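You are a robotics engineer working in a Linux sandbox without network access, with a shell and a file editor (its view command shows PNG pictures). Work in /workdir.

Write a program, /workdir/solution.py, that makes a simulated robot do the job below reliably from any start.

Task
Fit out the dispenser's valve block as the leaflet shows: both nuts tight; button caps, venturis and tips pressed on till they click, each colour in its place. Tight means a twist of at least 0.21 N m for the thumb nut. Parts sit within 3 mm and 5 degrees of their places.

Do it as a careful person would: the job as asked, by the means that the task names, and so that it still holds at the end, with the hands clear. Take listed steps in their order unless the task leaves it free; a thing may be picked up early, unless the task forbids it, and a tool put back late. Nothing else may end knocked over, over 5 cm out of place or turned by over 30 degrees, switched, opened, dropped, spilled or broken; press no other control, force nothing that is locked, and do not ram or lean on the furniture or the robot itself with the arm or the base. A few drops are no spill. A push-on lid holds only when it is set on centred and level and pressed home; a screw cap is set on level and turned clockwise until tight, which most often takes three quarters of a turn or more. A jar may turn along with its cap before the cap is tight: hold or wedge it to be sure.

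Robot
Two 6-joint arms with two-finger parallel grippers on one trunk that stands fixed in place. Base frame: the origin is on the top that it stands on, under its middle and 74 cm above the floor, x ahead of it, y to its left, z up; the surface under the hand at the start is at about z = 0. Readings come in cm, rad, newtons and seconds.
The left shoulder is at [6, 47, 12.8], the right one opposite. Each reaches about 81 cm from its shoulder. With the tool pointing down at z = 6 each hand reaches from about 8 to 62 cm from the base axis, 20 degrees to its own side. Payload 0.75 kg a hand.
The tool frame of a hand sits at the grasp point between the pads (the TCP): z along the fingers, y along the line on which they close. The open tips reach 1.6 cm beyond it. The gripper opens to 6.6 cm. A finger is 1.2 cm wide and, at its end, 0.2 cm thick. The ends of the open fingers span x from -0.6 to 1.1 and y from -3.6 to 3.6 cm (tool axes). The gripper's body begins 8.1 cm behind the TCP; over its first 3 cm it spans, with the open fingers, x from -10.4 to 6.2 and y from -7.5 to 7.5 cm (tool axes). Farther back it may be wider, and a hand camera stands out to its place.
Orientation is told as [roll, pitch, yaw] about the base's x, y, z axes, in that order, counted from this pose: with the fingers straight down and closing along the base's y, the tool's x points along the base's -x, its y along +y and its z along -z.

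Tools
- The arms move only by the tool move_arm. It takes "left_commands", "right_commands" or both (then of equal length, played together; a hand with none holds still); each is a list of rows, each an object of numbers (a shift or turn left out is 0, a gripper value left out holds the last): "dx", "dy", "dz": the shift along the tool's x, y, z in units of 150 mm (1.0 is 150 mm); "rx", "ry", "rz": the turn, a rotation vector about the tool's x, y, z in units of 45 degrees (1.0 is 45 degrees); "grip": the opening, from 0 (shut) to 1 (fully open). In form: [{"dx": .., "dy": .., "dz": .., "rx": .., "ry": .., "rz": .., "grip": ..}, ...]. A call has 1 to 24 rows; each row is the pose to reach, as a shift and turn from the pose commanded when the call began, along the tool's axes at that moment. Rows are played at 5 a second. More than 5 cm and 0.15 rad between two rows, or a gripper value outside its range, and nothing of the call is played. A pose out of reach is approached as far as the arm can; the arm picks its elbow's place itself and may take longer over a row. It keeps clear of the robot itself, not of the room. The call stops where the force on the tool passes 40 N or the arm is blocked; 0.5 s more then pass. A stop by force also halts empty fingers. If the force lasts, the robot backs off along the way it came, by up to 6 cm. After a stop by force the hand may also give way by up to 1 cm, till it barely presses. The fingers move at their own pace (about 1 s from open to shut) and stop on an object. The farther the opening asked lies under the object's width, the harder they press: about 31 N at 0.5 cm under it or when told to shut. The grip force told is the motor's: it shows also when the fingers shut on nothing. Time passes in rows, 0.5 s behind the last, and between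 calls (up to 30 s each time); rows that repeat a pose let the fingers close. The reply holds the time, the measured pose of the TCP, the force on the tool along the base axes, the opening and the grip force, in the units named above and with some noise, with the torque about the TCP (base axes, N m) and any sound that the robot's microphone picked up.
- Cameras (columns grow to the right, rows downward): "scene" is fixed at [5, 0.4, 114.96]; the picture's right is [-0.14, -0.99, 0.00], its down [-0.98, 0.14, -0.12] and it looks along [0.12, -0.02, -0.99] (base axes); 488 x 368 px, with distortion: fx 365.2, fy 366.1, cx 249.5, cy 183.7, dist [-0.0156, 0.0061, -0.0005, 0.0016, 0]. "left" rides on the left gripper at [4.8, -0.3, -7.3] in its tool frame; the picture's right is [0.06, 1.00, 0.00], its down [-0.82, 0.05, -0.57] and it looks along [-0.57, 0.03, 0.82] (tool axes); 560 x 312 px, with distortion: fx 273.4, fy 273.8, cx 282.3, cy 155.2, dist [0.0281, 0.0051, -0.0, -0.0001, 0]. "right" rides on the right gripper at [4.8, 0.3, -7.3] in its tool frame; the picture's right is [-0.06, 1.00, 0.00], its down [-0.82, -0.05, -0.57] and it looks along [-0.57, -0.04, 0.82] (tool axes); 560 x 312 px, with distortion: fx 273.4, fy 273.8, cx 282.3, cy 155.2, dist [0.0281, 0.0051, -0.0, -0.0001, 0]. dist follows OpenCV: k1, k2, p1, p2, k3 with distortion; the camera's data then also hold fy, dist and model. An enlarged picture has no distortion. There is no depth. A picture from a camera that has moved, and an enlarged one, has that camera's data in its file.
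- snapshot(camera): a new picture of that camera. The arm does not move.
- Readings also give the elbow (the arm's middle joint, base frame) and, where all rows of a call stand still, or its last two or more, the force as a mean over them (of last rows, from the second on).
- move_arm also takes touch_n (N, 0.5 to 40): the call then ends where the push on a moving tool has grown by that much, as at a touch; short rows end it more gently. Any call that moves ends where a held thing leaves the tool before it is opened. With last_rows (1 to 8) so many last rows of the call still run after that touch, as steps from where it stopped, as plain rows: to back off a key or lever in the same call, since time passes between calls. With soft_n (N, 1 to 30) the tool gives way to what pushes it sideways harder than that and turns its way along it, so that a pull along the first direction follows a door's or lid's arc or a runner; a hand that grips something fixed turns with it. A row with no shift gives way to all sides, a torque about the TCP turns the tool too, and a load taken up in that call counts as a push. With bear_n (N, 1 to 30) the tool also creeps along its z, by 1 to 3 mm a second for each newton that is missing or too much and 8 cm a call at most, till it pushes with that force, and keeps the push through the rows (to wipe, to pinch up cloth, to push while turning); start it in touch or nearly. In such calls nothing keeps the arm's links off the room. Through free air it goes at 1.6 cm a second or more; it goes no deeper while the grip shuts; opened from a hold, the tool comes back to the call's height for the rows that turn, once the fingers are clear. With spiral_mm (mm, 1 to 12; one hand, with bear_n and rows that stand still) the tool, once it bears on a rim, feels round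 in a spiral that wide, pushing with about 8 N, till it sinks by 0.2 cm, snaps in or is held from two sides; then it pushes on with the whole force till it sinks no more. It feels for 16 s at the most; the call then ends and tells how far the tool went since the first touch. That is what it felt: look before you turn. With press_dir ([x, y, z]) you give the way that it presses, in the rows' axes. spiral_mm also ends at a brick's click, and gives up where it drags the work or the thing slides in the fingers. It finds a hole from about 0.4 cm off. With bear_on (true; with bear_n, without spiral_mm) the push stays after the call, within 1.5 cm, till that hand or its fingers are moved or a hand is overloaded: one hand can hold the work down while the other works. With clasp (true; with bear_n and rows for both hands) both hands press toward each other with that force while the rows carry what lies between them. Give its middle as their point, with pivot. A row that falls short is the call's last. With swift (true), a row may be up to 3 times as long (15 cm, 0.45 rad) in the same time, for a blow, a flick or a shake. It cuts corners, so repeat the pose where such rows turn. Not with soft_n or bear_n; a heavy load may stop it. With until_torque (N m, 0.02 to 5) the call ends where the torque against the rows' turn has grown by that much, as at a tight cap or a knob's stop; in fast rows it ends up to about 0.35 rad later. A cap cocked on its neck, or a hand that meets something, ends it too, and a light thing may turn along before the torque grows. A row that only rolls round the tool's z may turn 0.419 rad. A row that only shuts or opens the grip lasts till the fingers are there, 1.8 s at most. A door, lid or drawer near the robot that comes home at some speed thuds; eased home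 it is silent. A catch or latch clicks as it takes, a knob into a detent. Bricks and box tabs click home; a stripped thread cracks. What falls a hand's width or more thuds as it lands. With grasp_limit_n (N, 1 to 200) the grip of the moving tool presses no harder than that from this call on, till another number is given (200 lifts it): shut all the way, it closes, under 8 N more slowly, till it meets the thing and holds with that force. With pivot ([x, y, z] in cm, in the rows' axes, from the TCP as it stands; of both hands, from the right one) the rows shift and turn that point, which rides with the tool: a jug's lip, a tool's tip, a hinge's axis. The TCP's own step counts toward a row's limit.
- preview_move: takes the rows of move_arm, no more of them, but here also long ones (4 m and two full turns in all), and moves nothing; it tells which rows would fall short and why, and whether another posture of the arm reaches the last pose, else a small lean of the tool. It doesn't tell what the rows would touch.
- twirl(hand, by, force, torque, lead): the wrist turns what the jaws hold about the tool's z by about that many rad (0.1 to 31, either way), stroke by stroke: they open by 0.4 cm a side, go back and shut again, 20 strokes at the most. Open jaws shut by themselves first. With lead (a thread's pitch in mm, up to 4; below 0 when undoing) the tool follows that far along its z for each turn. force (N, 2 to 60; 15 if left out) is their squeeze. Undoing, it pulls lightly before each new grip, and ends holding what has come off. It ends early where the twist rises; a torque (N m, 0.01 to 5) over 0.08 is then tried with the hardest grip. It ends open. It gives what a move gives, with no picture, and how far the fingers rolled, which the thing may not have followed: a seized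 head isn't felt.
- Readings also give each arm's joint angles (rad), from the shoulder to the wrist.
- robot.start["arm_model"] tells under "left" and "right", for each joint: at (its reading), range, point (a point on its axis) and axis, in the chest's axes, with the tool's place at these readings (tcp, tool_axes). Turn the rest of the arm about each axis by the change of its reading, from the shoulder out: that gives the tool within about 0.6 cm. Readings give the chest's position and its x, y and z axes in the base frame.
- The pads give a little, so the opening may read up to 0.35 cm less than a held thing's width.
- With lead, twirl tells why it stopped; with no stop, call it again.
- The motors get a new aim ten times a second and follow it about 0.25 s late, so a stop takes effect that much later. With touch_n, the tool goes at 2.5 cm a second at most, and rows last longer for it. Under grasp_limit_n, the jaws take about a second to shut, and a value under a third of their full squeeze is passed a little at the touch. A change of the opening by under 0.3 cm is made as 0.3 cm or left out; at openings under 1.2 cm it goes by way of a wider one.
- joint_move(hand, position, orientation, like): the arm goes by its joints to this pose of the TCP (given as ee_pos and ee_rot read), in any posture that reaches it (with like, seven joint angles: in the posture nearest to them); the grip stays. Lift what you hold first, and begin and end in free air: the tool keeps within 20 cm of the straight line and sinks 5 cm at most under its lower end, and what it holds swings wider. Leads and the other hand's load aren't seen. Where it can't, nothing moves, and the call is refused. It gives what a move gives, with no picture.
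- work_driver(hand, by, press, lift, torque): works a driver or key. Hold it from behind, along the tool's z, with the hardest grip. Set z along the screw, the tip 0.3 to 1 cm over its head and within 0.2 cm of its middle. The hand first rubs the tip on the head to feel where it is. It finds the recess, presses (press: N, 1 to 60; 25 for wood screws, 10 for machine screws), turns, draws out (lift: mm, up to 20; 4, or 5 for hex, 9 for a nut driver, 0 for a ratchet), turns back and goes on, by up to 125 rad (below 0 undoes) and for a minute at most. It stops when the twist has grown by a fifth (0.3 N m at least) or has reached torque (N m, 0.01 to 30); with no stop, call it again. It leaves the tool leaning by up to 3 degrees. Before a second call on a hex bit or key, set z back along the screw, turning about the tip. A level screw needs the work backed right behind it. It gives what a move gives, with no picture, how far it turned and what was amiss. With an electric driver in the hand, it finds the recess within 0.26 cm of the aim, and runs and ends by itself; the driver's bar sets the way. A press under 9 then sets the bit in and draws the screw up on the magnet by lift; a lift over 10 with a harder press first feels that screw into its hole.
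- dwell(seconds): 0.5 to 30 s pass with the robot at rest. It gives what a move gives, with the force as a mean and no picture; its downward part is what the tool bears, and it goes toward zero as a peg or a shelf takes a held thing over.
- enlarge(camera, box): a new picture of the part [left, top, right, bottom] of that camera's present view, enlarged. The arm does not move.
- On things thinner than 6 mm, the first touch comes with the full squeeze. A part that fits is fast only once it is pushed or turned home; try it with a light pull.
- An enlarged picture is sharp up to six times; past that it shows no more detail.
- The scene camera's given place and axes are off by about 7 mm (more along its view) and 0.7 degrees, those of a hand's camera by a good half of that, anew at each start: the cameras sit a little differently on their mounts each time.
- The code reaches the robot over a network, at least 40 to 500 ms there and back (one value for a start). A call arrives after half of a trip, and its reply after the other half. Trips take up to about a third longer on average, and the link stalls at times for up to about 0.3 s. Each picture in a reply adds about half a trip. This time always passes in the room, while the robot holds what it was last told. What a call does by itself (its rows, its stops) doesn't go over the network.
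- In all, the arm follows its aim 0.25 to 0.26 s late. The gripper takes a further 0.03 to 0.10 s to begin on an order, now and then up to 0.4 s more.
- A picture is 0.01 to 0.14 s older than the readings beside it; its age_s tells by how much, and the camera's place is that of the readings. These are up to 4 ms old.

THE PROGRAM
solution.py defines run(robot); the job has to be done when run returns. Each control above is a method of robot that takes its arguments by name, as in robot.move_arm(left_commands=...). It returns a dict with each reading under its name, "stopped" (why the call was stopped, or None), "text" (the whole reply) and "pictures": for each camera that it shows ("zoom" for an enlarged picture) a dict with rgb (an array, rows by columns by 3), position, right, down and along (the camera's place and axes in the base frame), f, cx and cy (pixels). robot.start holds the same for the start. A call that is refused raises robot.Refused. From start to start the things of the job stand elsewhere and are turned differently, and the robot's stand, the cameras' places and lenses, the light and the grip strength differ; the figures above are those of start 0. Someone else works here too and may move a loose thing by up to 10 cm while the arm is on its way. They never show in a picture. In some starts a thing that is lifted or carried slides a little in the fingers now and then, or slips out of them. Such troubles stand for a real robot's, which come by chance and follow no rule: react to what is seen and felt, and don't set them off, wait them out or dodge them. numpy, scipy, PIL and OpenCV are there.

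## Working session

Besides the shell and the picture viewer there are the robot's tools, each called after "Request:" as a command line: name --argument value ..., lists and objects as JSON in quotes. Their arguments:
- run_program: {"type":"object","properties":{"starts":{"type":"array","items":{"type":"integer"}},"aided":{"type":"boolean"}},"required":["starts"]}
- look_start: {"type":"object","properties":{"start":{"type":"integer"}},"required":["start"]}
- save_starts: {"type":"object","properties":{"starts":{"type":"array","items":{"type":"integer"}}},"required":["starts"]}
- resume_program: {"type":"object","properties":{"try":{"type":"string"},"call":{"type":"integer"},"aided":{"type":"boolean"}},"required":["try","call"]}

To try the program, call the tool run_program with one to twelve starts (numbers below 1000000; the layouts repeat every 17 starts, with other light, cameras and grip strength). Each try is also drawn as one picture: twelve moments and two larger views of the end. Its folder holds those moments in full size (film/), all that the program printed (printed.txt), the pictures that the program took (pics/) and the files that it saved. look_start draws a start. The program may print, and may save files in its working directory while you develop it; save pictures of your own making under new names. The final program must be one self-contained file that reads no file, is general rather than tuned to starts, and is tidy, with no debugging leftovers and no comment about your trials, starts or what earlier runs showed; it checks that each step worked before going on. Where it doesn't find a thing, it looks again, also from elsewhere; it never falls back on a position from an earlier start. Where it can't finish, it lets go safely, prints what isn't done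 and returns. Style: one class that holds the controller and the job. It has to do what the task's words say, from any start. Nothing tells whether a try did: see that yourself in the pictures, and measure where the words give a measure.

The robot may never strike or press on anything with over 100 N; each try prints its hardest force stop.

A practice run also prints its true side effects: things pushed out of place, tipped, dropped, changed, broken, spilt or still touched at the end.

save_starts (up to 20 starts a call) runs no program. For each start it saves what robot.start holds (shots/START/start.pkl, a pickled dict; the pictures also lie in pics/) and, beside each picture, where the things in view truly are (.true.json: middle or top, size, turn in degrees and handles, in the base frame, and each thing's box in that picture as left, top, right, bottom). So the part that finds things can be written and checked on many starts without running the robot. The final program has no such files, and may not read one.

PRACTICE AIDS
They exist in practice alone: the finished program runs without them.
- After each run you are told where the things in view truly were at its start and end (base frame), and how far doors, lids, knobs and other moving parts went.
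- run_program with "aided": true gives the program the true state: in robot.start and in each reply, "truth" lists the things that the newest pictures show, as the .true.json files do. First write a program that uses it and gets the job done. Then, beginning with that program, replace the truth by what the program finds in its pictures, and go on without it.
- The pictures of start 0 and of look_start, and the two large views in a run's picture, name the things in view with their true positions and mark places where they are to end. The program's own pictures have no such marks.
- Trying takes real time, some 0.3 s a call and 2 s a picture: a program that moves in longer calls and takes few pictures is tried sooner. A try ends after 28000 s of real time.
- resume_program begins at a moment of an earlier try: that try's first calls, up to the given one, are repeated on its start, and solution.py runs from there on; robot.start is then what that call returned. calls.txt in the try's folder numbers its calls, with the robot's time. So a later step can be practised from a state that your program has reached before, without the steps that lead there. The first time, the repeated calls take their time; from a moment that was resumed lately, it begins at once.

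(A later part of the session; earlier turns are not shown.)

```bash
cd /workdir && cat dev/parts/00_head.py dev/parts/10_geom.py
```

```text
"""Fits out the dispenser's valve block: strainers, plate, nuts, caps, venturis, tips.

Lengths are in cm, angles in rad, poses are 4 x 4 matrices in the base frame.  A round
part's frame has its origin in the middle of the end that goes down and z along its axis.
"""
import contextlib
import itertools
from types import SimpleNamespace

import cv2
import numpy as np
from scipy.optimize import least_squares
from scipy.spatial.transform import Rotation

# The arms.
SIDE = {'left': 1.0, 'right': -1.0}
OTHER = {'left': 'right', 'right': 'left'}
SHOULDER = {hand: np.array([6.0, 47.0 * side, 12.8]) for hand, side in SIDE.items()}
UPPER_ARM, ELBOW_SET, FOREARM, HAND = np.hypot(6, 30), np.arctan2(6, 30), 30.0, 19.97
JOINT_LOW = np.array([-1.08, -0.9, 0.42, -2.9, 0.4, -2.95])
JOINT_HIGH = np.array([1.29, 1.17, 2.75, 2.9, 2.12, 2.95])
FINGERS_DOWN = np.diag([-1.0, 1.0, -1.0])
OPEN = 6.6
PAD_X = 0.33
SAG = np.array([0, 2.6, 2.06, 12, 7.5, 0]) * 1e-3
GIVE = np.array([4, 3.0, 3.0, 12, 7.5, 15]) * 1e-3
FRICTION = np.array([2.5, 0, 5, 2, 2.5, 3.5]) * 1e-3
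LOAD_FRICTION = np.array([0, 1.9, 0, 0, 0, 0]) * 1e-3
PICTURE = (560, 312)

# The valve block: origin on its top under the middle of the stems, x to the rear.
COLUMNS = (9.9, 3.3, -3.3, -9.9)
BLOCK_HEIGHT = 4.0
BLOCK_BODY = ((-8.57, -16.42, -BLOCK_HEIGHT), (4.89, 16.42, 0.0))
SOCKETS = {'tip': (-6.93, 0.78, 0.42, 1.11), 'venturi': (-3.63, 1.225, 0.83, 1.6),
           'strainer': (2.685, 1.28, 0.93, 1.58)}
STEM = [(0.835, 0), (0.835, 1.63), (0.56, 1.63), (0.56, 3.92), (0.4, 3.92), (0.4, 4.55), (0.28, 4.75)]
STUDS = ((1.3, 14.62), (1.3, -14.62))
STUD = [(0.9, 0), (0.9, 2.88), (0.32, 2.88), (0.32, 5.08)]
BLOCK_LUGS = (((-3.2, -19, -BLOCK_HEIGHT), (-0.5, 19, -2.4)), ((1.1, 0, -3.0), (3.1, 18.6, -0.8)))
# The plate (origin in the middle of its underside), the rests under it, and the boards.
PLATE_BODY = ((-2.7, -16.2, 0), (2.7, 16.2, 0.8))
PLATE_HOLES = [(-1.3, y, 0.7) for y in COLUMNS] + [(0, y, 0.405) for _, y in STUDS]
REST_HEIGHT = 1.4
RESTS = [((-4.1, y - 0.7, -REST_HEIGHT), (4.1, y + 0.7, 0)) for y in (-6.45, 6.45)]
BOARD_BODY = ((-7.5, -10, 0), (7.5, 10, 1.8))
# The leaflet (origin in the middle of its lower edge), and the leaning box that holds its easel.
LEAFLET_WIDTH, LEAFLET_LEAN = 21, 0.53
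EASEL = ((-0.2, -21.4, 0), (16.5, 21.4, 34))
# How far the bench runs behind the block and to its sides.
BENCH = (42, 61.5)

# The round parts: outline (radius, z), further circles (radius, z), and the colours they show.
PROFILES = {
    'strainer': [(0.76, 0), (0.9, 0.18), (0.9, 1.5), (1.15, 1.5), (1.15, 2.7)],
    'nut': [(1.38, 0), (1.38, 1.5)],
    'cap': [(1.3, 0), (1.3, 1.52), (1.15, 1.75)],
    'venturi': [(0.64, 0), (0.79, 0.18), (0.79, 1.5), (1.14, 1.5), (1.14, 3.5), (0.58, 4.38), (0.58, 4.8),
                (0.71, 4.8), (0.53, 5.6)],
    'tip': [(0.28, 0), (0.4, 0.14), (0.4, 1.0), (0.75, 1.0), (0.75, 2.6), (0.44, 3.0)]}
CIRCLES = {'strainer': [(0.635, 2.7)], 'cap': [(0.41, 0)],
           'venturi': [(0.8, z) for z in (0.44, 0.62, 0.89, 1.07)], 'tip': []}
# Where a part is held: the z on its axis, and the tool's z at which that point lies.
HOLDS = {'strainer': (2.15, 1.15), 'nut': (0.75, 1.05), 'cap': (0.88, 1.0), 'venturi': (2.5, 0.95),
         'tip': (1.8, 1.25), 'plate': (0.25, 0.9)}
# How far above its seat a part first meets it.
ENTRY = {'strainer': 1.5, 'plate': 2.2, 'nut': 1.4, 'cap': 0.85, 'venturi': 1.5, 'tip': 1.0}
# How much wider than a part the fingers open (freely, in a tight place), and the cost of putting it down.
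SLACKS, DETOUR = (1.3, 0.7), 1.5
# Circles of another colour, and how likely each kind is to stand, to lie and to stand on its head.
MARKS = {'nut': [(0.5, 0), (0.5, 1.5)], 'venturi': [(0.82, 0.55), (0.82, 0.95)]}
STANCES = {'strainer': (1, 0.85, 0.85), 'nut': (1, 0.85, 0), 'cap': (1, 0.94, 0.98),
           'venturi': (0.85, 1, 0), 'tip': (0, 1, 0.8)}
# The leaflet's steps in their order, and what goes where, from left to right.
COLOURS = {'strainer': ['pale'] * 4, 'plate': ['slate'], 'nut': ['black'] * 2,
           'cap': ['blue', 'green', 'red', 'yellow'], 'venturi': ['black'] * 4,
           'tip': ['orange', 'purple', 'teal', 'pink']}
SNAPPING = ('cap', 'venturi', 'tip')
# The nuts: how far above its seat the thread takes, its pitch (mm), and the twist to reach (N m).
THREAD, PITCH, TIGHT = 0.75, 1.27, 0.33
# Hue (degrees), its spread, and the range of saturation, once the block looks grey.
HUES = {'blue': (221, 16, 0.48, 1), 'green': (135, 24, 0.33, 1), 'red': (5, 11, 0.55, 1),
        'yellow': (46, 11, 0.68, 1), 'orange': (24, 10, 0.7, 1), 'purple': (276, 28, 0.33, 1),
        'teal': (178, 15, 0.42, 1), 'pink': (336, 20, 0.2, 0.65)}


def pose(place=(0, 0, 0), turn=(0, 0, 0)):
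    """Poses from places and rotation vectors (either may be a stack)."""
    place, turn = np.broadcast_arrays(np.asarray(place, float), np.asarray(turn, float))
    out = np.zeros(place.shape[:-1] + (4, 4))
    turns = Rotation.from_rotvec(np.array(turn).reshape(-1, 3)).as_matrix()
    out[..., :3, :3] = turns.reshape(place.shape + (3,))
    out[..., :3, 3] = place
    out[..., 3, 3] = 1
    return out


def spin(axis, angle):
    """Poses that turn about the x (0), y (1) or z (2) axis."""
    angle = np.asarray(angle, float)
    out = np.zeros(angle.shape + (4, 4)) + np.eye(4)
    i, j = (axis + 1) % 3, (axis + 2) % 3
    out[..., i, i] = out[..., j, j] = np.cos(angle)
    out[..., j, i] = np.sin(angle)
    out[..., i, j] = -np.sin(angle)
    return out


def inverse(frame):
    return np.linalg.inv(frame)


def twist(frame):
    """A pose as six numbers: its place and its rotation vector."""
    turn = Rotation.from_matrix(frame[..., :3, :3]).as_rotvec()
    return np.concatenate([frame[..., :3, 3], turn], -1)


def apply(frame, points):
    return np.asarray(points) @ np.swapaxes(frame[..., :3, :3], -1, -2) + frame[..., None, :3, 3]


def lifted(frame, height):
    return pose((0, 0, height)) @ frame


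def norm(vectors):
    return np.linalg.norm(vectors, axis=-1)


def links(hand, joints):
    """The frames of the six joints and of the tool."""
    q, mirror = np.moveaxis(np.asarray(joints), -1, 0), -SIDE[hand]
    steps = (pose(SHOULDER[hand]) @ spin(2, mirror * q[0]), spin(1, q[1] + ELBOW_SET),
             pose((0, 0, UPPER_ARM)) @ spin(1, q[2] - ELBOW_SET),
             pose((0, 0, FOREARM)) @ spin(2, mirror * q[3]), spin(1, q[4]),
             spin(2, mirror * q[5]), pose((0, 0, HAND)))
    return list(itertools.accumulate(steps, np.matmul))


def forward(hand, joints):
    return links(hand, joints)[-1]


def backward(hand, tool):
    """Joint angles for tool poses, elbow up and wrist bent down; a far pose stretches the arm."""
    mirror = -SIDE[hand]
    wrist = tool[..., :3, 3] - HAND * tool[..., :3, 2] - SHOULDER[hand]
    waist = np.arctan2(wrist[..., 1], wrist[..., 0])
    cosine = (norm(wrist) ** 2 - UPPER_ARM ** 2 - FOREARM ** 2) / (2 * UPPER_ARM * FOREARM)
    bend = np.arccos(np.clip(cosine, -1, 1))
    lean = (np.arctan2(norm(wrist[..., :2]), wrist[..., 2])
            - np.arctan2(FOREARM * np.sin(bend), UPPER_ARM + FOREARM * np.cos(bend)))
    rest = spin(1, -lean - bend) @ spin(2, -waist) @ tool
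    return np.stack([mirror * waist, lean - ELBOW_SET, bend + ELBOW_SET,
                     mirror * np.arctan2(rest[..., 1, 2], rest[..., 0, 2]),
                     np.arccos(np.clip(rest[..., 2, 2], -1, 1)),
                     mirror * np.arctan2(rest[..., 2, 1], -rest[..., 2, 0])], -1)


def torques(hand, joints, point, force, reach=6):
    """Joint torques (N m) of a force (N) at a point that the first `reach` joints carry."""
    frames, out = links(hand, joints), np.zeros(np.shape(joints))
    for k in range(reach):
        axis = frames[k][..., :3, 1] if k in (1, 2, 4) else -SIDE[hand] * frames[k][..., :3, 2]
        out[..., k] = (axis * np.cross(point - frames[k][..., :3, 3], force)).sum(-1) / 100
    return out


def weight(hand, joints):
    """Joint torques of the arm's own weight."""
    frames = links(hand, joints)
    masses = ((1, (0, 0, 15), 7.8), (2, (0, 0, 15), 6.9), (5, (-1, 0, 9), 8.8))
    return sum(torques(hand, joints, (frames[k] @ pose(at))[..., :3, 3], (0, 0, -load), k + 1)
               for k, at, load in masses)


def solid(frame, half, rounding=0.0):
    """An obstacle: a box about a frame, its upright edges rounded (fully: a cylinder)."""
    return SimpleNamespace(frame=frame, half=np.array(half, float), rounding=rounding,
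                           extent=np.abs(frame[:3, :3]) @ half)


def crate(frame, corners):
    low, high = np.array(corners, float)
    return solid(frame @ pose((low + high) / 2), (high - low) / 2)


def drums(frame, profile):
    """Cylinders that enclose a turned profile."""
    walls = []
    for (r0, z0), (r1, z1) in zip(profile, profile[1:]):
        if walls and z1 > z0 and abs(walls[-1][0] - max(r0, r1)) < 0.17:
            walls[-1] = max(walls[-1][0], r0, r1), walls[-1][1], z1
        elif z1 > z0:
            walls.append((max(r0, r1), z0, z1))
    return [solid(frame @ pose((0, 0, (z0 + z1) / 2)), (r, r, (z1 - z0) / 2), r) for r, z0, z1 in walls]


def gaps(points, solids, most=3.0):
    """The distance from each point to the nearest of the solids, up to `most`."""
    flat = np.ascontiguousarray(np.reshape(points, (-1, 3)).T)
    out, low, high = np.full(flat.shape[1], most), flat.min(1, initial=np.inf), flat.max(1, initial=-np.inf)
    for body in solids:
        centre, extent = body.frame[:3, 3], body.extent + most
        if (centre + extent < low).any() or (centre - extent > high).any():
            continue
        near = np.flatnonzero(flat[2] < centre[2] + extent[2])
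        for k in (1, 0):
            near = near[np.abs(flat[k, near] - centre[k]) < extent[k]]
        x, y, top = np.abs(body.frame[:3, :3].T @ (flat[:, near] - centre[:, None])) - body.half[:, None]
        x, y = x + body.rounding, y + body.rounding
        side = np.hypot(np.maximum(x, 0), np.maximum(y, 0)) + np.minimum(np.maximum(x, y), 0) - body.rounding
        gap = np.hypot(np.maximum(side, 0), np.maximum(top, 0)) + np.minimum(np.maximum(side, top), 0)
        out[near] = np.minimum(out[near], gap)
    return out.reshape(np.shape(points)[:-1])


def finger(width, side, depths):
    """Points round a finger's cross sections at these tool z."""
    stations, points = (-4.8, -4.0, 1.63), []
    for z in depths:
        back, front, inner, outer = (np.interp(z, stations, row) for row in (
            (-2.6, -1.7, -0.14), (2.6, 2.0, 0.83), (0.4, 0.38, 0.0), (2.6, 2.35, 0.15)))
        across = np.linspace(back, front, 3 + int((front - back) / 1.6))
        points += [(x, side * (width / 2 + y), z) for x in across for y in (inner, outer)]
        points += [(x, side * (width / 2 + (inner + outer) / 2), z) for x in (back, front) if outer > 1]
    return np.array(points)


def hand_points(width):
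    """Points on the hand in the tool frame, and the extra room that each of them needs."""
    depths = np.linspace(1.63, -4.8, 10)
    body = [(x, y, -6.2) for x in (-2.2, 0, 2.2) for y in np.linspace(-7.5, 7.5, 11)]
    rim = ((3.8, -6.4), (5.3, -6.7), (6.2, -7.7), (6.2, -10), (-4, -8.1), (-5.2, -8.1), (-6.4, -8.1),
           (-7.7, -8.3), (-9, -9.6), (-10.4, -11), (-9, -14), (4, -14), (-4, -19), (4, -19), (0, -24))
    body += [(x, y, z) for x, z in rim for y in (-2.3, 0, 2.3)]
    points = np.vstack([finger(width, 1, depths), finger(width, -1, depths), body])
    return points, np.interp(points[:, 2], (-7, -2, 1.63), (0.5, 0.1, 0))


def shape(lathes=(), boxes=(), rings=(), lines=(), cores=()):
    """Something to be seen: turned profiles (x, y, [(radius, z), ...]), boxes (low, high), further
    circles (x, y, radius, z), further lines (start, end), and walls that hide but don't show."""
    rings, walls, lines = list(rings), [], list(lines)
    for x, y, profile in lathes:
        run = np.diff([(0, profile[0][1]), *profile, (0, profile[-1][1])], axis=0)
        bends = np.abs(np.diff(np.arctan2(run[:, 1], run[:, 0])))
        rings += [(x, y, *step) for step, bend in zip(profile, bends) if bend > 0.83]
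        walls += [(x, y, *a, *b) for a, b in zip(profile, profile[1:]) if b[1] > a[1]]
    for low, high in boxes:
        corners = list(itertools.product(*zip(low, high)))
        lines += [(a, b) for a, b in itertools.combinations(corners, 2)
                  if np.count_nonzero(np.subtract(a, b)) == 1]
    return SimpleNamespace(rings=np.reshape(rings, (-1, 4)), sides=walls, walls=np.reshape([*walls, *cores], (-1, 6)),
                           lines=np.array(lines, float), boxes=np.array(boxes, float))


def circle(radius, z, count=16):
    angle = np.arange(count) * 2 * np.pi / count
    return np.c_[radius * np.cos(angle), radius * np.sin(angle), np.full(count, z)]


def nut_shape():
    """The thumb nut: a knob with eight lobes round a brass bush."""
    radii = 1.295 - 0.115 * np.cos(np.arange(48) * np.pi / 3)
    rims = [circle(radii, z, 48) for z in (0.2, 1.5)]
    return shape(rings=[(0, 0, 0.58, 1.5), (0, 0, 0.425, 1.5)], cores=[(0, 0, 1.18, 0.2, 1.18, 1.5)],
                 lines=[line for rim in rims for line in zip(rim, np.roll(rim, 1, 0))])


def outline(form, eye, step):
    """Points and directions of the edges and outlines of a shape, as seen from the eye."""
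    lines = list(form.lines)
    for x, y, r0, z0, r1, z1 in form.sides:
        view = eye - (x, y, z0)
        cosine = (r0 + (r1 - r0) / (z1 - z0) * view[2]) / max(norm(view[:2]), 1e-6)
        for sign in (1, -1) if abs(cosine) < 0.97 else ():
            angle = np.arctan2(view[1], view[0]) + sign * np.arccos(cosine)
            lines.append(np.array([(x + r * np.cos(angle), y + r * np.sin(angle), z)
                                   for r, z in ((r0, z0), (r1, z1))]))
    points, ways = [], []
    for a, b in lines:
        count = int(np.clip(norm(b - a) / step, 1, 50))
        points.append(a + (np.arange(count)[:, None] + 0.5) / count * (b - a))
        ways.append(np.tile((b - a) / norm(b - a), (count, 1)))
    for x, y, r, z in form.rings:
        angle = np.linspace(0, 2 * np.pi, max(int(2 * np.pi * r / step), 8), endpoint=False)
        points.append(np.stack([x + r * np.cos(angle), y + r * np.sin(angle), z + 0 * angle], 1))
        ways.append(np.stack([-np.sin(angle), np.cos(angle), 0 * angle], 1))
    return np.vstack(points), np.vstack(ways)


def hidden(form, points, eye, slack=0.03):
    """Which points the shape hides from the eye (all in the shape's frame)."""
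    ray = eye - points
    ray[np.abs(ray) < 1e-9] = 1e-9
    x, y, r0, z0, r1, z1 = form.walls.T[:, :, None]
    ends = (z0 + slack / 3 - points[:, 2]) / ray[:, 2], (z1 - slack / 3 - points[:, 2]) / ray[:, 2]
    near, far = np.maximum(np.minimum(*ends), 0), np.minimum(np.maximum(*ends), 1)
    slope = (r1 - r0) / (z1 - z0)
    radius, growth = r0 - slack + slope * (points[:, 2] - z0), slope * ray[:, 2]
    dx, dy = points[:, 0] - x, points[:, 1] - y
    a = ray[:, 0] ** 2 + ray[:, 1] ** 2 - growth ** 2
    b = dx * ray[:, 0] + dy * ray[:, 1] - radius * growth
    c = dx ** 2 + dy ** 2 - radius ** 2
    nearest = np.clip(-b / np.where(np.abs(a) < 1e-9, 1e-9, a), near, far)
    depth = np.minimum.reduce([(a * t + 2 * b) * t + c for t in (near, far, nearest)])
    out = ((near < far) & (depth < 0)).any(0)
    for low, high in form.boxes:
        ends = (low + slack - points) / ray, (high - slack - points) / ray
        out |= np.maximum(np.minimum(*ends).max(1), 0) < np.minimum(np.maximum(*ends).min(1), 1)
    return out


def project(shot, points):
    """Pixels of points of the base frame."""
    local = apply(inverse(shot.camera), points)
    return local[:, :2] / np.maximum(local[:, 2:], 0.5) * shot.f + shot.centre


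def cell_of(pixels):
    """Columns and rows of the picture for these pixels."""
    return np.clip(np.round(pixels), 0, np.subtract(PICTURE, 1)).astype(int).T


def on_level(shot, pixels, height):
    """Where the rays through these pixels meet a level plane."""
    flat = (np.asarray(pixels, float) - shot.centre) / shot.f
    rays = np.concatenate([flat, np.ones_like(flat[..., :1])], -1) @ shot.camera[:3, :3].T
    eye = shot.camera[:3, 3]
    return eye + rays * (height - eye[2]) / np.minimum(rays[..., 2:], -0.05)


def hulls(shot, form, frame):
    """The outlines in the picture of each wall of a turned shape."""
    angle = np.linspace(0, 2 * np.pi, 20, endpoint=False)
    x, y, r0, z0, r1, z1 = form.walls.T[:, :, None]
    rims = np.concatenate([np.stack([x + r * np.cos(angle), y + r * np.sin(angle), z + 0 * angle], -1)
                           for r, z in ((r0, z0), (r1, z1))], 1)
    return project(shot, apply(frame, rims.reshape(-1, 3))).reshape(len(rims), -1, 2)


def fill(mask, groups, value=1):
    """Paint the convex hull of each group of pixels."""
    for pixels in groups:
        if len(pixels) > 2:
            corners = cv2.convexHull(np.clip(pixels * 16, -1e6, 1e6).round().astype(np.int32))
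            cv2.fillConvexPoly(mask, corners, value, shift=4)
    return mask


def disc(radius):
    return cv2.getStructuringElement(cv2.MORPH_ELLIPSE, (2 * max(int(radius), 1) + 1,) * 2)


def middle(kind, frame):
    return frame[..., :3, 3] + frame[..., :3, 2] * LENGTH[kind] / 2


def resting(kind, place, tilt, heading=0.0):
    """A part that stands (tilt 0), lies (a right angle) or stands on its head at a place on a surface."""
    height = RADIUS[kind] if abs(np.cos(tilt)) < 0.5 else LENGTH[kind] / 2
    return lifted(pose(place), height) @ spin(2, heading) @ spin(1, tilt) @ pose((0, 0, -LENGTH[kind] / 2))


def surface(body):
    """Points all over an obstacle."""
    angle = np.arange(12) * np.pi / 6 + np.pi / 12
    way = np.c_[np.cos(angle), np.sin(angle)]
    rim = np.sign(way) * (body.half[:2] - body.rounding) + way * body.rounding
    rim = np.linspace(rim, np.roll(rim, 1, 0), 12).reshape(-1, 2)
    return apply(body.frame, np.vstack([np.c_[rim, np.full(len(rim), z)]
                                        for z in np.linspace(-1, 1, 9) * body.half[2]]))


PARK = {hand: pose((27, 46 * side, 22), (0, np.pi, 0)) for hand, side in SIDE.items()}
BLOCK_POSTS = ([(x, y, [(r, 0), (r, top)]) for x, r, _, top in SOCKETS.values() for y in COLUMNS]
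               + [(0, y, STEM) for y in COLUMNS] + [(x, y, STUD) for x, y in STUDS])
BLOCK = shape(BLOCK_POSTS, [BLOCK_BODY],
              [(x, y, bore, top) for x, _, bore, top in SOCKETS.values() for y in COLUMNS])
PLATE = shape(boxes=[PLATE_BODY], rings=[(*hole, PLATE_BODY[1][2]) for hole in PLATE_HOLES])
BOARD = shape(boxes=[BOARD_BODY])
LEAFLET = shape(lines=[((0, -LEAFLET_WIDTH, 0), (0, LEAFLET_WIDTH, 0))]
                + [((0, y, 0), (8 * np.tan(LEAFLET_LEAN), y, 8)) for y in (-LEAFLET_WIDTH, LEAFLET_WIDTH)])
ROBOT = [solid(pose(), (5.5, 5.5, 60), 5.5)] + [
    solid(pose((*place[:2], 0)), (r, r, top), r) for place in SHOULDER.values() for r, top in ((10.6, 1.2), (7, 12))]
FORMS = {kind: shape([(0, 0, PROFILES[kind])], rings=[(0, 0, *ring) for ring in rings])
         for kind, rings in CIRCLES.items()} | {'plate': PLATE, 'nut': nut_shape()}
FACES = FORMS | {'strainer': shape([(0, 0, PROFILES['strainer'][3:])]), 'nut': shape([(0, 0, [(1.3, 0.2), (1.3, 1.5)])])}
RADIUS = {kind: max(r for r, _ in profile) for kind, profile in PROFILES.items()} | {'plate': PLATE_BODY[1][0]}
LENGTH = {kind: profile[-1][1] for kind, profile in PROFILES.items()} | {'plate': PLATE_BODY[1][2]}


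def grips(kind):
    """Tool poses in a part's frame, and the part's width between the fingers for each."""
    height, depth = HOLDS[kind]
    angles = np.radians(np.arange(-180, 180, 7.5))
    pads = pose((-PAD_X * (0.6 if kind == 'nut' else 1), 0, -depth))
    across = pose(np.outer(height + 0.15 * np.cos(angles), (0, 0, 1))) @ spin(1, np.pi + angles) @ pads
    if kind == 'plate':
        holds = np.concatenate([spin(2, turn) @ across for turn in (np.pi / 2, -np.pi / 2)])
        return holds, np.full(len(holds), 2 * RADIUS[kind])
    along = pose((0, 0, LENGTH[kind] / 2)) @ spin(0, np.array([1, -1]) * np.pi / 2) @ pads
    return np.concatenate([across, along]), np.r_[np.full(len(across), 2 * RADIUS[kind]), [LENGTH[kind]] * 2]


def new_part(kind, colour, frame=None, merit=0.0):
    """A part as far as it is known.  Its state is loose, held, seated or gone."""
    return SimpleNamespace(kind=kind, colour=colour, frame=frame, merit=merit, state='loose', examined=False,
                           doubts=0, setbacks=0)


def centre_of(part):
    return middle(part.kind, part.frame)


def lies(frame):
    return abs(frame[2, 2]) < 0.7


def bodies(parts):
    """These parts as obstacles."""
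    return [body for part in parts for body in (
        [crate(part.frame, PLATE_BODY)] if part.kind == 'plate' else drums(part.frame, PROFILES[part.kind]))]


def skin(kind):
    """Points on a part, in its own frame."""
    if kind == 'plate':
        (x0, y0, z0), (x1, y1, _) = PLATE_BODY
        return np.array([(x, y, z0) for x in np.linspace(x0, x1, 4) for y in np.linspace(y0, y1, 25)])
    return np.vstack([circle(r, z, 8) for r, z in PROFILES[kind]])
```

```bash
cd /workdir && cat dev/parts/20_motion.py
```

```text
class Fitter:
    """The controller and the job."""

    def __init__(self, robot):
        self.robot = robot
        self.reply = robot.start
        self.offset = {hand: np.zeros(6) for hand in SIDE}
        self.given = {hand: self.given_mount(hand) for hand in SIDE}
        self.mount = dict(self.given)
        self.lens = {hand: {'f': picture['f'], 'centre': (picture['cx'], picture['cy'])}
                     for hand, picture in robot.start['pictures'].items()}
        self.bias = {hand: np.zeros(6) for hand in SIDE}
        self.held = {hand: None for hand in SIDE}
        self.failed = {hand: [] for hand in SIDE}
        self.aim, self.adrift = {}, set()
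        for hand in SIDE:
            self.lose_aim(hand)
        self.sightings, self.greys = [], {hand: [] for hand in SIDE}
        self.block = self.rests = self.leaflet = None
        self.boards, self.parts, self.done, self.snaps = [], [], set(), 0

    # ---------------------------------------------------------------- readings

    def call(self, name, **arguments):
        reply = getattr(self.robot, name)(**arguments)
        self.reply = {**self.reply, **reply}
        self.snaps += 'snap' in reply.get('text', '')
        return self.reply

    def read_pose(self, hand):
        frame = pose(self.reply[hand + '_ee_pos'])
        turn = Rotation.from_euler('xyz', self.reply[hand + '_ee_rot'])
        frame[:3, :3] = turn.as_matrix() @ FINGERS_DOWN
        return frame

    def given_mount(self, hand):
        picture = self.reply['pictures'][hand]
        axes = np.transpose([picture[axis] for axis in ('right', 'down', 'along')])
        camera = pose(picture['position'], Rotation.from_matrix(axes).as_rotvec())
        return inverse(self.read_pose(hand)) @ camera

    def joints(self, hand):
        """The true joint angles."""
        return backward(hand, self.read_pose(hand)) + self.offset[hand]

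    def tool(self, hand):
        """The true pose of the tool."""
        return forward(hand, self.joints(hand))

    def width(self, hand):
        return self.reply[hand + '_width']

    # ---------------------------------------------------------------- room to move

    def those(self, state, kind=None):
        return [part for part in self.parts if part.state == state and kind in (None, part.kind)]

    def scenery(self):
        """What stands on the bench, other than the boards and the loose parts."""
        out = list(ROBOT)
        if self.block is not None:
            out += [crate(self.block, corners) for corners in (BLOCK_BODY, *BLOCK_LUGS)]
            for x, y, profile in BLOCK_POSTS:
                out += drums(self.block @ pose((x, y, 0)), profile)
        if self.leaflet is not None:
            out += [crate(self.leaflet @ spin(1, LEAFLET_LEAN), EASEL)]
        if self.rests is not None:
            out += [crate(self.rests, corners) for corners in RESTS]
        return out + bodies(self.those('seated'))

    def obstacles(self, without=None):
        """Everything that a hand may not touch; until the bench is known, a wide berth."""
        out = self.scenery() + [crate(frame, BOARD_BODY) for frame in self.boards]
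        out += bodies(part for part in self.those('loose') if part is not without)
        if self.block is not None:
            wall = BENCH[0] if self.leaflet is not None else 26
            out += [crate(self.block, ((wall, -90, -5), (wall + 30, 90, 90)))]
        if not self.parts:
            out += [crate(pose(), ((-10, -70, 0), (70, 70, 6)))]
        return out

    @staticmethod
    def room(tools, width, solids, load=np.zeros((0, 3)), most=3.0):
        """For each tool pose, the least gap between the hand with its load and anything else."""
        points, extra = hand_points(width)
        points, extra = apply(tools, np.vstack([points, load])), np.r_[extra, np.zeros(len(load))]
        return np.minimum((np.minimum(gaps(points, solids, most + 0.5), points[..., 2]) - extra).min(-1), most)

    @staticmethod
    def own_room(hand, tools, width):
        """About how far the hand is from where the arm would refuse it for its own base."""
        points = apply(tools, [(0, width / 2, -1.7), (0, -width / 2, -1.7), (0, 0, -11.2), (-5.6, 0, -17.4)])
        away = np.hypot(norm(points[..., :2] - SHOULDER[hand][:2]), np.maximum(points[..., 2] - 3.5, 0))
        return (away - (13.8, 13.8, 18.2, 19.5)).min(-1)

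    def strain(self, hand, tools, width=OPEN):
        """How awkward each tool pose is for the arm: infinite where it can't be taken."""
        joints, near = backward(hand, tools), self.own_room(hand, tools, width)
        spare = np.minimum(joints - JOINT_LOW, JOINT_HIGH - joints)
        cost = 4 * (np.maximum(0.25 - spare, 0) ** 2).sum(-1) + 0.4 * np.maximum(2.5 - near, 0) ** 2
        for failed in self.failed[hand]:
            cost += 2 * np.exp(-(norm((tools - failed)[..., :3, 3]) / 3) ** 2
                               - ((tools - failed)[..., :3, :3] ** 2).sum((-1, -2)) / 0.2)
        return np.where((spare.min(-1) > 0) & (near > -0.8), cost, np.inf)

    # ---------------------------------------------------------------- moving

    def lose_aim(self, hand):
        """The arm's commanded pose is no longer known: guess it from where the arm hangs."""
        self.aim[hand] = forward(hand, self.at_rest(hand, self.joints(hand)))
        self.adrift.add(hand)

    def regain_aim(self, hand):
        """Lift the hand clear and give the arm its aim in full, for the rows that follow."""
        start, tool = self.joints(hand), self.tool(hand)
        clear = np.clip(self.raised(hand, start, tool[2, 3] + 1.5), JOINT_LOW, JOINT_HIGH)
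        self.follow(hand, self.timed(hand, [start, clear], 0.6), False)
        aim = self.aim[hand]
        turn = Rotation.from_matrix(aim[:3, :3] @ FINGERS_DOWN).as_euler('xyz')
        with contextlib.suppress(self.robot.Refused):
            self.call('joint_move', hand=hand, position=aim[:3, 3].tolist(), orientation=turn.tolist(),
                      like=np.insert(backward(hand, aim), 2, 0).tolist())
            self.adrift.discard(hand)

    def play(self, hand, commands, openings=()):
        """Send joint commands as rows, with openings of the fingers by row; False if the arm was
        stopped or fell short."""
        aims, openings = forward(hand, commands), dict(openings)
        for first in range(0, len(aims), 24):
            batch = aims[first:first + 24]
            steps = twist(inverse(self.aim[hand]) @ batch) / ([15] * 3 + [np.pi / 4] * 3)
            rows = [dict(zip(('dx', 'dy', 'dz', 'rx', 'ry', 'rz'), step)) for step in steps.tolist()]
            for index, row in enumerate(rows, first):
                if index in openings:
                    row['grip'] = min(openings[index] / OPEN, 1.0)
            self.call('move_arm', **{hand + '_commands': rows})
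            self.aim[hand] = batch[-1]
            if self.reply['stopped'] or 'short by' in self.reply['text']:
                self.lose_aim(hand)
                return False
        return True

    def grip(self, hand, opening):
        self.call('move_arm', **{hand + '_commands': [{'grip': min(opening / OPEN, 1.0)}]})

    def at_rest(self, hand, joints):
        """The commands under which the joints hang at these true angles."""
        return joints - self.offset[hand] - SAG * weight(hand, joints) + self.bias[hand]

    def follow(self, hand, path, exact=True, openings=()):
        """Run through true joint angles, one set a row, leading the joints by their sag and
        friction; at the end the lead for the friction is taken back, so that they don't creep."""
        path = np.array(path)
        load, rest = weight(hand, path), self.at_rest(hand, path)
        way = np.diff(path, axis=0, prepend=[self.joints(hand)])
        for k in range(1, len(way)):
            way[k] = np.where(np.abs(way[k]) < 5e-4, way[k] + way[k - 1], way[k])
        lead = rest + np.clip(way / 2.5e-3, -1, 1) * (FRICTION + LOAD_FRICTION * np.abs(load))
        return self.play(hand, np.vstack([lead] + [lead[-1]] * 2 * exact + [rest[-1]]), openings)

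    def timed(self, hand, corners, pace=1.0):
        """Rows along straight lines between joint angles, easing in and out."""
        fine = np.vstack([np.linspace(a, b, 25)[:-1] for a, b in zip(corners, corners[1:])]
                         + [corners[-1]])
        tools = forward(hand, fine)
        steps = twist(inverse(tools[:-1]) @ tools[1:])
        need = np.maximum(norm(steps[:, :3]) / 3.4, norm(steps[:, 3:]) / 0.115) / pace
        done = np.r_[0, np.cumsum(need + 1e-9)]
        count = int(np.ceil(done[-1] + 1))
        speed = np.minimum(np.minimum(np.arange(count), np.arange(count)[::-1]) + 0.5, 1)
        marks = np.cumsum(speed) / speed.sum() * done[-1]
        return np.stack([np.interp(marks, done, column) for column in fine.T], 1)

    def line(self, hand, start, end):
        """Joint angles along the straight way between two tool poses."""
        step = twist(inverse(start) @ end) * np.linspace(0, 1, 5)[:, None]
        return list(backward(hand, start @ pose(step[:, :3], step[:, 3:])))

    def glide(self, hand, tool, pace=0.3, exact=True):
        """Go straight to a tool pose near by."""
        return self.follow(hand, self.timed(hand, self.line(hand, self.tool(hand), tool), pace), exact)

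    def miss(self, hand, tool, points):
        """How far these points of the tool are from where a tool pose has them; height counts less."""
        return norm((apply(self.tool(hand), points) - apply(tool, points)) * (1, 1, 0.25)).max()

    def nudge(self, hand, tool, points, within):
        """Correct the arm till these points of the tool are where a tool pose has them."""
        goal = backward(hand, tool)
        for _ in range(6):
            if self.miss(hand, tool, points) < within:
                break
            self.bias[hand] += 0.25 * np.clip(goal - self.joints(hand), -0.004, 0.004)
            if not self.follow(hand, [goal]):
                break

    def raised(self, hand, joints, height):
        """The same tool pose, lifted till its lowest point is that high, as far as the arm can."""
        tool = forward(hand, joints)
        lowest = apply(tool, np.vstack([self.carried(hand), hand_points(OPEN)[0]]))[:, 2].min()
        tool = lifted(tool, max(height - lowest, 0))
        for _ in range(30):
            out = backward(hand, tool)
            if out[2] > min(joints[2], 0.6) - 1e-6:
                break
            inward = (SHOULDER[hand] - tool[:3, 3] + HAND * tool[:3, 2]) * (1, 1, 0)
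            tool = pose(0.3 * inward / norm(inward)) @ tool
        return np.clip(out, np.minimum(JOINT_LOW, joints), np.maximum(JOINT_HIGH, joints))

    def carried(self, hand):
        """Points on what the hand holds, in the tool frame."""
        part = self.held[hand]
        return np.zeros((0, 3)) if part is None else apply(part.in_hand, skin(part.kind))

    def route(self, hand, goal, opening):
        """The lowest of a few ways up, across and down that keeps clear of everything."""
        start, solids, load = self.joints(hand), self.obstacles(), self.carried(hand)
        widths, best = (self.width(hand), max(self.width(hand), opening), opening), (-np.inf, None)
        for height in (0, 5, 8, 11, 13, 16, 20, 25):
            corners = [start, self.raised(hand, start, height), self.raised(hand, goal, height), goal]
            legs = [forward(hand, np.linspace(a, b, count)) for a, b, count in zip(corners, corners[1:], (8, 50, 8))]
            room = [np.minimum(self.room(leg, width, solids, load), self.own_room(hand, leg, width))
                    for leg, width in zip(legs, widths)]
            close = norm(corners[1] - corners[2]) < 0.15
            wanted = np.clip(min(room[0][0], room[2][-1]) - 0.1, 0.3, 2.0) if close else 2.0
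            spare = min(room[1].min() - wanted, room[0].min() - min(room[0][0], 2.0) + 0.3,
                        room[2].min() - min(room[2][-1], 2.0) + 0.3)
            if spare > best[0]:
                best = spare, corners
            if spare >= 0:
                break
        return best[1]

    def travel(self, hand, tool, exact=False, opening=None):
        """Go to a tool pose through free air, setting the fingers on the way."""
        if hand in self.adrift:
            self.regain_aim(hand)
        corners = self.route(hand, backward(hand, tool), opening or self.width(hand))
        path, openings = self.timed(hand, corners), {}
        if opening and abs(opening - self.width(hand)) > 0.1:
            up, over = (norm(path - corner).argmin() for corner in corners[1:3])
            wait = max(int(abs(opening - self.width(hand)) + 1) - (over - up), 0)
            path, openings = np.insert(path, [over] * wait, path[over], 0), {up: opening}
        arrived = self.follow(hand, path, exact, openings)
        if not arrived:
            self.failed[hand].append(tool)
        return arrived

    def vantage(self, hand, point, distance, slant=0.0, bearing=None, lengthwise=None):
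        """A tool pose from which the camera sees the point between the fingertips, looking down
        at about that slant; if asked, along a bearing, or with a direction upright in the picture."""
        lean, heading, roll = (grid.ravel() for grid in np.meshgrid(
            np.radians(np.arange(0, 51, 10)), np.radians(np.arange(0, 360, 30)),
            np.radians(np.arange(0, 360, 15))))
        tools = spin(2, heading) @ spin(1, np.pi + lean) @ spin(2, roll)
        rays = (tools @ self.mount[hand])[:, :3, :3] @ (0, -0.1, 0.995)
        tools[:, :3, 3] = point - distance * rays - (tools @ self.mount[hand])[:, :3, 3]
        cost = (self.strain(hand, tools) + 6 * (np.arccos(-rays[:, 2].clip(-1, 1)) - slant) ** 2
                + 0.1 * norm(backward(hand, tools) - self.joints(hand)))
        if bearing is not None:
            cost += 3 * norm(rays[:, :2] - np.sin(slant) * np.array([np.cos(bearing), np.sin(bearing)]))
        if lengthwise is not None:
            cost += 8 * (tools[:, :3, 1] @ lengthwise) ** 2
        order, solids = np.argsort(cost)[:np.isfinite(cost).sum()], self.obstacles()
        for first in range(0, len(order), 100):
            batch = tools[order[first:first + 100]]
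            clear = self.room(batch, OPEN, solids, self.carried(hand)) > 2.2
            if clear.any():
                return SimpleNamespace(tool=batch[clear][0], cost=cost[order[first + clear.argmax()]])
        return None
```

```bash
cd /workdir && cat dev/parts/30_see.py
```

```text
    # ---------------------------------------------------------------- seeing

    def shoot(self, hand, box=(0, 0) + PICTURE):
        """An undistorted picture, with the readings that belong to it."""
        picture = self.call('enlarge', camera=hand, box=[float(v) for v in box])['pictures']['zoom']
        shot = SimpleNamespace(hand=hand, rgb=picture['rgb'], f=picture['f'], width=self.width(hand),
                               centre=np.array([picture['cx'], picture['cy']]),
                               reading=self.joints(hand) - self.offset[hand])
        return self.develop(shot)

    def zoom(self, hand, point, times=2.0):
        """An enlarged picture round a point."""
        camera = SimpleNamespace(camera=self.tool(hand) @ self.mount[hand], **self.lens[hand])
        half = np.array(PICTURE) / 2 / times
        centre = np.clip(project(camera, [point])[0], half, PICTURE - half)
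        return self.shoot(hand, np.r_[centre - half, centre + half])

    def develop(self, shot):
        """Give a picture its true camera pose and mark the pixels that the fingers leave free."""
        shot.tool = forward(shot.hand, shot.reading + self.offset[shot.hand])
        shot.camera = shot.tool @ self.mount[shot.hand]
        shot.tone = cv2.GaussianBlur(shot.rgb.astype(np.float32), (0, 0), 0.8)
        shot.free = self.past_fingers(shot)
        return shot

    @staticmethod
    def past_fingers(shot):
        mask = np.ones(PICTURE[::-1], np.uint8)
        for side in (1, -1):
            corners = apply(shot.tool, finger(shot.width, side, np.array([1.63, -4.0, -4.8])))
            hull = cv2.convexHull(project(shot, corners).round().astype(np.int32))
            cv2.fillPoly(mask, [hull], 0)
            cv2.polylines(mask, [hull], True, 0, int(shot.f / 60) + 3)
        return mask > 0

    @staticmethod
    def edges(shot, form, frame, others=(), spacing=5):
        """The edge points of a shape that the picture should show: places, pixels and normals."""
        eye = shot.camera[:3, 3]
        local_eye = apply(inverse(frame), [eye])[0]
        local, ways = outline(form, local_eye, spacing * norm(local_eye) / shot.f)
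        points = apply(frame, local)
        pixels = project(shot, points)
        seen = ((pixels > 3) & (pixels < np.subtract(PICTURE, 4))).all(1)
        seen &= apply(inverse(shot.camera), points)[:, 2] > 2
        seen[seen] = shot.free[pixels[seen, 1].astype(int), pixels[seen, 0].astype(int)]
        for body, place in [(form, frame), *others]:
            back = inverse(place)
            seen[seen] = ~hidden(body, apply(back, points[seen]), apply(back, [eye])[0])
        along = project(shot, points[seen] + 0.01 * ways[seen] @ frame[:3, :3].T) - pixels[seen]
        normals = along[:, ::-1] * (1, -1) / (norm(along)[:, None] + 1e-12)
        return points[seen], pixels[seen], normals

    @staticmethod
    def nearest_edge(shot, pixels, normals, scale):
        """How far along each normal the likeliest edge lies, and how clear it is (0 to 1)."""
        reach = int(2 * scale) + 2
        steps = np.arange(-reach - 1, reach + 2)
        strip = 0
        for aside in (-1.5, 0, 1.5):
            at = (pixels + aside * normals[:, ::-1] * (1, -1))[:, None] + normals[:, None] * steps[:, None]
            strip = strip + cv2.remap(shot.tone, at.astype(np.float32), None, cv2.INTER_LINEAR,
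                                      borderMode=cv2.BORDER_REPLICATE) / 3
        slope = norm(strip[:, 2:] - strip[:, :-2]) / (strip.mean((1, 2))[:, None] + 20)
        before, here, after, steps = slope[:, :-2], slope[:, 1:-1], slope[:, 2:], steps[2:-2]
        merit = ((here > before) & (here >= after)) * here / (here + 0.15)
        pick = np.arange(len(slope)), (merit * np.exp(-(steps / scale) ** 2 / 2.9)).argmax(1)
        before, here, after = before[pick], here[pick], after[pick]
        offset = steps[pick[1]] + (before - after) / np.minimum(2 * (before - 2 * here + after), -1e-6)
        found = merit[pick] > 0
        return np.where(found, offset, 0), found * here ** 2 / (here ** 2 + 0.04 ** 2)

    def fit(self, shots, form, frame, spread, axes=None, scales=(5, 3.5, 2.5, 1.7, 1.2, 1), others=()):
        """Move a shape till its edges lie on those of the pictures.  `spread` tells how far it may
        shift along and turn about `axes`; the score is the share of its edges that were found."""
        axes = pose(frame[:3, 3]) if axes is None else axes
        state, prior = np.zeros(6), np.diag(1 / np.square(spread))
        result = SimpleNamespace(frame=frame, score=0.0, count=0, information=prior)
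        for scale in scales:
            rows = []
            for shot in shots:
                points, pixels, normals = self.edges(shot, form, result.frame, others)
                if len(points):
                    seen = apply(inverse(shot.camera), points)
                    pull = np.c_[normals, -(normals * seen[:, :2]).sum(1) / seen[:, 2]]
                    pull = pull * shot.f / seen[:, 2:] @ shot.camera[:3, :3].T @ axes[:3, :3]
                    lever = apply(inverse(axes), points) - state[:3]
                    rows.append(np.c_[pull, np.cross(lever, pull),
                                      np.transpose(self.nearest_edge(shot, pixels, normals, scale))])
            if sum(map(len, rows)) < 12:
                return result
            slopes, offsets, clear = np.split(np.vstack(rows), [6, 7], axis=1)
            step = np.zeros(6)
            for _ in range(6):
                misses = offsets - slopes @ step[:, None]
                weighted = slopes * clear / (1 + (2 * misses / scale) ** 2) ** 2 / scale ** 2
                information = weighted.T @ slopes + prior
                step = np.linalg.solve(information, weighted.T @ offsets[:, 0] - prior @ state)
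            state = twist(pose(state[:3] + step[:3], step[3:]) @ pose(turn=state[3:]))
            result = SimpleNamespace(frame=axes @ pose(state[:3], state[3:]) @ inverse(axes) @ frame,
                                     score=np.mean(clear * (np.abs(misses) < scale)),
                                     count=len(slopes), information=information)
        return result

    @staticmethod
    def from_above(shot, image, corner, size, cell, height):
        """Lay a picture onto a level grid (rows along y, columns along x); unseen cells are 0."""
        grid = pose((*corner, height)) @ np.diag([cell, cell, 1, 1])
        lens = np.array([[shot.f, 0, shot.centre[0]], [0, shot.f, shot.centre[1]], [0, 0, 1]])
        warp = lens @ (inverse(shot.camera) @ grid)[:3, [0, 1, 3]]
        flat = cv2.warpPerspective(np.float32(image), warp, size,
                                   flags=cv2.INTER_LINEAR | cv2.WARP_INVERSE_MAP)
        columns, rows = np.meshgrid(np.arange(size[0]), np.arange(size[1]))
        flat[warp[2, 0] * columns + warp[2, 1] * rows + warp[2, 2] < 2] = 0
        return flat

    def search(self, shots, form, guess, level, span, turns=(0,), rises=(0,)):
        """Likely poses of a large shape, up to `span` from a guess, by the run of its edges."""
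        cell, half = 0.15, 150
        slack = int(span / cell)
        corner, size = guess[:2, 3] - (half + slack) * cell, (2 * (half + slack),) * 2
        field, views = 0, 0
        for shot in shots:
            tone = self.from_above(shot, np.log(shot.tone + 20), corner, size, cell, level)
            free = self.from_above(shot, shot.free, corner, size, cell, level)
            free = (cv2.erode(free, np.ones((5, 5))) > 0.99)[..., None]
            gx, gy = (cv2.Sobel(tone, cv2.CV_32F, *order) / 4 for order in ((1, 0), (0, 1)))
            xx, xy, yy = (cv2.transform(a * b, np.ones((1, 3))) for a, b in ((gx, gx), (gx, gy), (gy, gy)))
            field = field + np.dstack([xx - yy, 2 * xy]) * free / (xx + yy + 0.08 ** 2)[..., None]
            views = views + free
        field = cv2.GaussianBlur(np.float32(field / np.maximum(views, 1)), (0, 0), 1.5)
        eye, found = shots[0].camera[:3, 3] if len(shots) == 1 else guess[:3, 3] + (0, 0, 1000), []
        for turn, rise in itertools.product(turns, rises):
            frame = lifted(guess, rise) @ spin(2, turn)
            local_eye = apply(inverse(frame), [eye])[0]
            local, ways = outline(form, local_eye, 0.4)
            seen = ~hidden(form, local, local_eye)
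            flat = [eye[:2] + (points - eye)[:, :2] * (level - eye[2]) / (points - eye)[:, 2:]
                    for points in (apply(frame, local[seen] + k * ways[seen]) for k in (0, 0.01))]
            angle = 2 * np.arctan2(*(flat[1] - flat[0]).T[::-1])
            cells = np.clip(((flat[0] - guess[:2, 3]) / cell).round().astype(int) + half, 0, 2 * half - 1)
            pattern = np.zeros((2 * half, 2 * half, 2), np.float32)
            pattern[cells[:, 1], cells[:, 0]] = -np.c_[np.cos(angle), np.sin(angle)]
            match = cv2.matchTemplate(field, pattern, cv2.TM_CCORR)
            for _ in range(3):
                _, best, _, at = cv2.minMaxLoc(match)
                found.append((best, pose((*(np.array(at) - slack) * cell, 0)) @ frame))
                cv2.circle(match, at, int(2 / cell), 0, -1)
        return [frame for _, frame in sorted(found, key=lambda item: -item[0])]

    # ---------------------------------------------------------------- calibration

    def find_block(self, shot, guess, span, turns=(0,), rises=(0,), tries=2):
        """The block's pose as this picture alone gives it."""
        guesses = self.search([shot], BLOCK, guess, BLOCK_HEIGHT + 1, span, turns, rises)[:tries]
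        fits = [self.fit([shot], BLOCK, frame, (3, 3, 3, 0.1, 0.1, 0.1), scales=(6, 4, 3, 2, 1.5, 1, 1))
                for frame in guesses]
        return max(fits, key=lambda found: (found.score - 0.5) * found.count)

    def note(self, shot, found):
        """Keep a sighting of the block: its pose in the camera's frame and how sure that is."""
        lever = np.eye(6)
        lever[:3, 3:] = np.cross(np.eye(3), shot.camera[:3, 3] - found.frame[:3, 3]).T
        doubt = lever @ np.linalg.inv(found.information) @ lever.T * 2
        doubt += np.diag(np.square([0.03, 0.03, 0.03, 0.001, 0.001, 0.001]))
        self.sightings.append((shot.hand, shot.reading, inverse(found.frame) @ shot.camera,
                               np.linalg.inv(np.linalg.cholesky(doubt))))

    def calibrate(self):
        """Joint offsets, camera mounts and the block's pose that explain all sightings best."""
        def unpack(x):
            return (pose((x[0], x[1], x[2]), (0, 0, x[3])), dict(zip(SIDE, x[4:16].reshape(2, 6))),
                    {hand: self.given[hand] @ pose(*part)
                     for hand, part in zip(SIDE, x[16:].reshape(2, 2, 3))})

        def misses(x):
            block, offset, mount = unpack(x)
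            out = [(x - usual) / spread]
            for hand in {sighting[0] for sighting in self.sightings}:
                readings, seen, whiten = map(np.array, zip(*[
                    sighting[1:] for sighting in self.sightings if sighting[0] == hand]))
                seen, meant = block @ seen, forward(hand, readings + offset[hand]) @ mount[hand]
                miss = np.c_[(meant - seen)[:, :3, 3], twist(meant @ inverse(seen))[:, 3:]]
                miss = np.einsum('nij,nj->ni', whiten, miss)
                out.append((miss / (1 + (norm(miss)[:, None] / 6) ** 2) ** 0.25).ravel())
            return np.concatenate(out)

        usual = np.r_[self.block[:2, 3], BLOCK_HEIGHT, twist(self.block)[5], np.zeros(24)]
        spread = np.r_[50, 50, 0.1, 1, [0.012, 0.012, 0.012, 0.04, 0.04, 0.04] * 2,
                       [0.4, 0.4, 0.4, 0.007, 0.007, 0.007] * 2]
        self.block, self.offset, self.mount = unpack(least_squares(misses, usual, x_scale=spread).x)

    def sight_block(self, hand, view, guess, *search, least=0.65):
        """Look for the block from a tool pose, and learn from what shows."""
        if view is None or not self.travel(hand, view.tool, exact=True):
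            return None
        shot = self.shoot(hand)
        found = self.find_block(shot, guess, *search)
        return (shot, found) if found.score > least and found.count > 200 else None

    def locate_block(self):
        """Look over the middle of the table till the block shows."""
        for hand, place in (('right', (26, 0)), ('right', (18, -6)), ('left', (24, 8)),
                            ('right', (34, -10)), ('left', (34, 12))):
            self.make_way(hand)
            view = self.vantage(hand, np.array([*place, 4.0]), 32, lengthwise=(0, 1, 0))
            seen = self.sight_block(hand, view, pose((*place, BLOCK_HEIGHT)), 18,
                                    np.arange(-0.42, 0.43, 0.06), (-1.2, 0, 1.2), 8)
            if seen:
                self.block = pose((*seen[1].frame[:2, 3], BLOCK_HEIGHT), (0, 0, twist(seen[1].frame)[5]))
                return True
        return False

    def learn(self, hand):
        """Look at the block from many sides, to learn where it is and how this arm truly stands."""
        side, count = SIDE[hand], 0
        self.make_way(hand)
        views = ((0, 31, 0, None), (0, 33, 0.2, 0), (4, 22, 0.25, -0.4), (6, 19, 0.3, -1), (6, 17, 0.4, -2),
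                 (2, 18, 0.7, -1.4), (-4, 19, 0.6, -1.3), (8, 17, 0.7, -0.3), (9, 17, 0.4, 0.7),
                 (9, 18, 0.3, 2.0), (10, 17, 0.5, 3.1), (9, 15, 0.05, 0.5))
        for along, distance, slant, bearing in views:
            if count and distance > 30:
                continue
            point = apply(self.block, [(-2, along * side, 1)])[0]
            view = self.vantage(hand, point, distance, slant, bearing and bearing * side,
                                None if count else self.block[:3, 1])
            search = (((9, (-0.06, 0, 0.06), (-1.2, 0, 1.2), 8), (3, (-0.05, 0, 0.05), (-0.7, 0.7), 3), (2,))
                      [min(count, 1) + (count > 4)])
            seen = self.sight_block(hand, view, self.block, *search)
            if seen:
                self.note(*seen)
                self.calibrate()
                self.balance(self.develop(seen[0]))
                count += 1
        return count >= 6

    def sweep(self, hand, cells, distance, slant):
        """Pictures from above that between them show these points of the table."""
        shots, left = [], np.ones(len(cells), bool)
        near = norm(cells[:, None] - cells[None]) < distance / 2.9
        while left.any():
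            self.make_way(hand)
            way = norm(cells - self.tool(hand)[:3, 3])
            best = np.argmax(np.where(left, (near & left).sum(1) - 0.25 * way, -np.inf))
            view = self.vantage(hand, cells[near[best] & left].mean(0), distance, slant)
            left[best] = False
            if view and self.travel(hand, view.tool, True, OPEN):
                shots.append(self.shoot(hand))
                left &= ~self.shows(shots[-1], cells)
            else:
                left &= ~near[best]
        return shots

    def shows(self, shot, points):
        """Which of these points lie well inside a picture, seen steeply and past the block."""
        eye = shot.camera[:3, 3]
        inside = cv2.erode(shot.free.astype(np.uint8), np.ones((31, 31)), borderValue=0)
        column, row = cell_of(project(shot, points))
        steep = norm((points - eye)[:, :2]) < 1.0 * eye[2]
        local = apply(inverse(self.block), np.vstack([points, eye]))
        return (inside[row, column] > 0) & steep & ~hidden(BLOCK, local[:-1], local[-1])

    def make_way(self, hand):
        """Take the other arm to its own side."""
        other = OTHER[hand]
        if norm(self.tool(other)[:3, 3] - PARK[other][:3, 3]) > 3:
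            self.travel(other, PARK[other])
```

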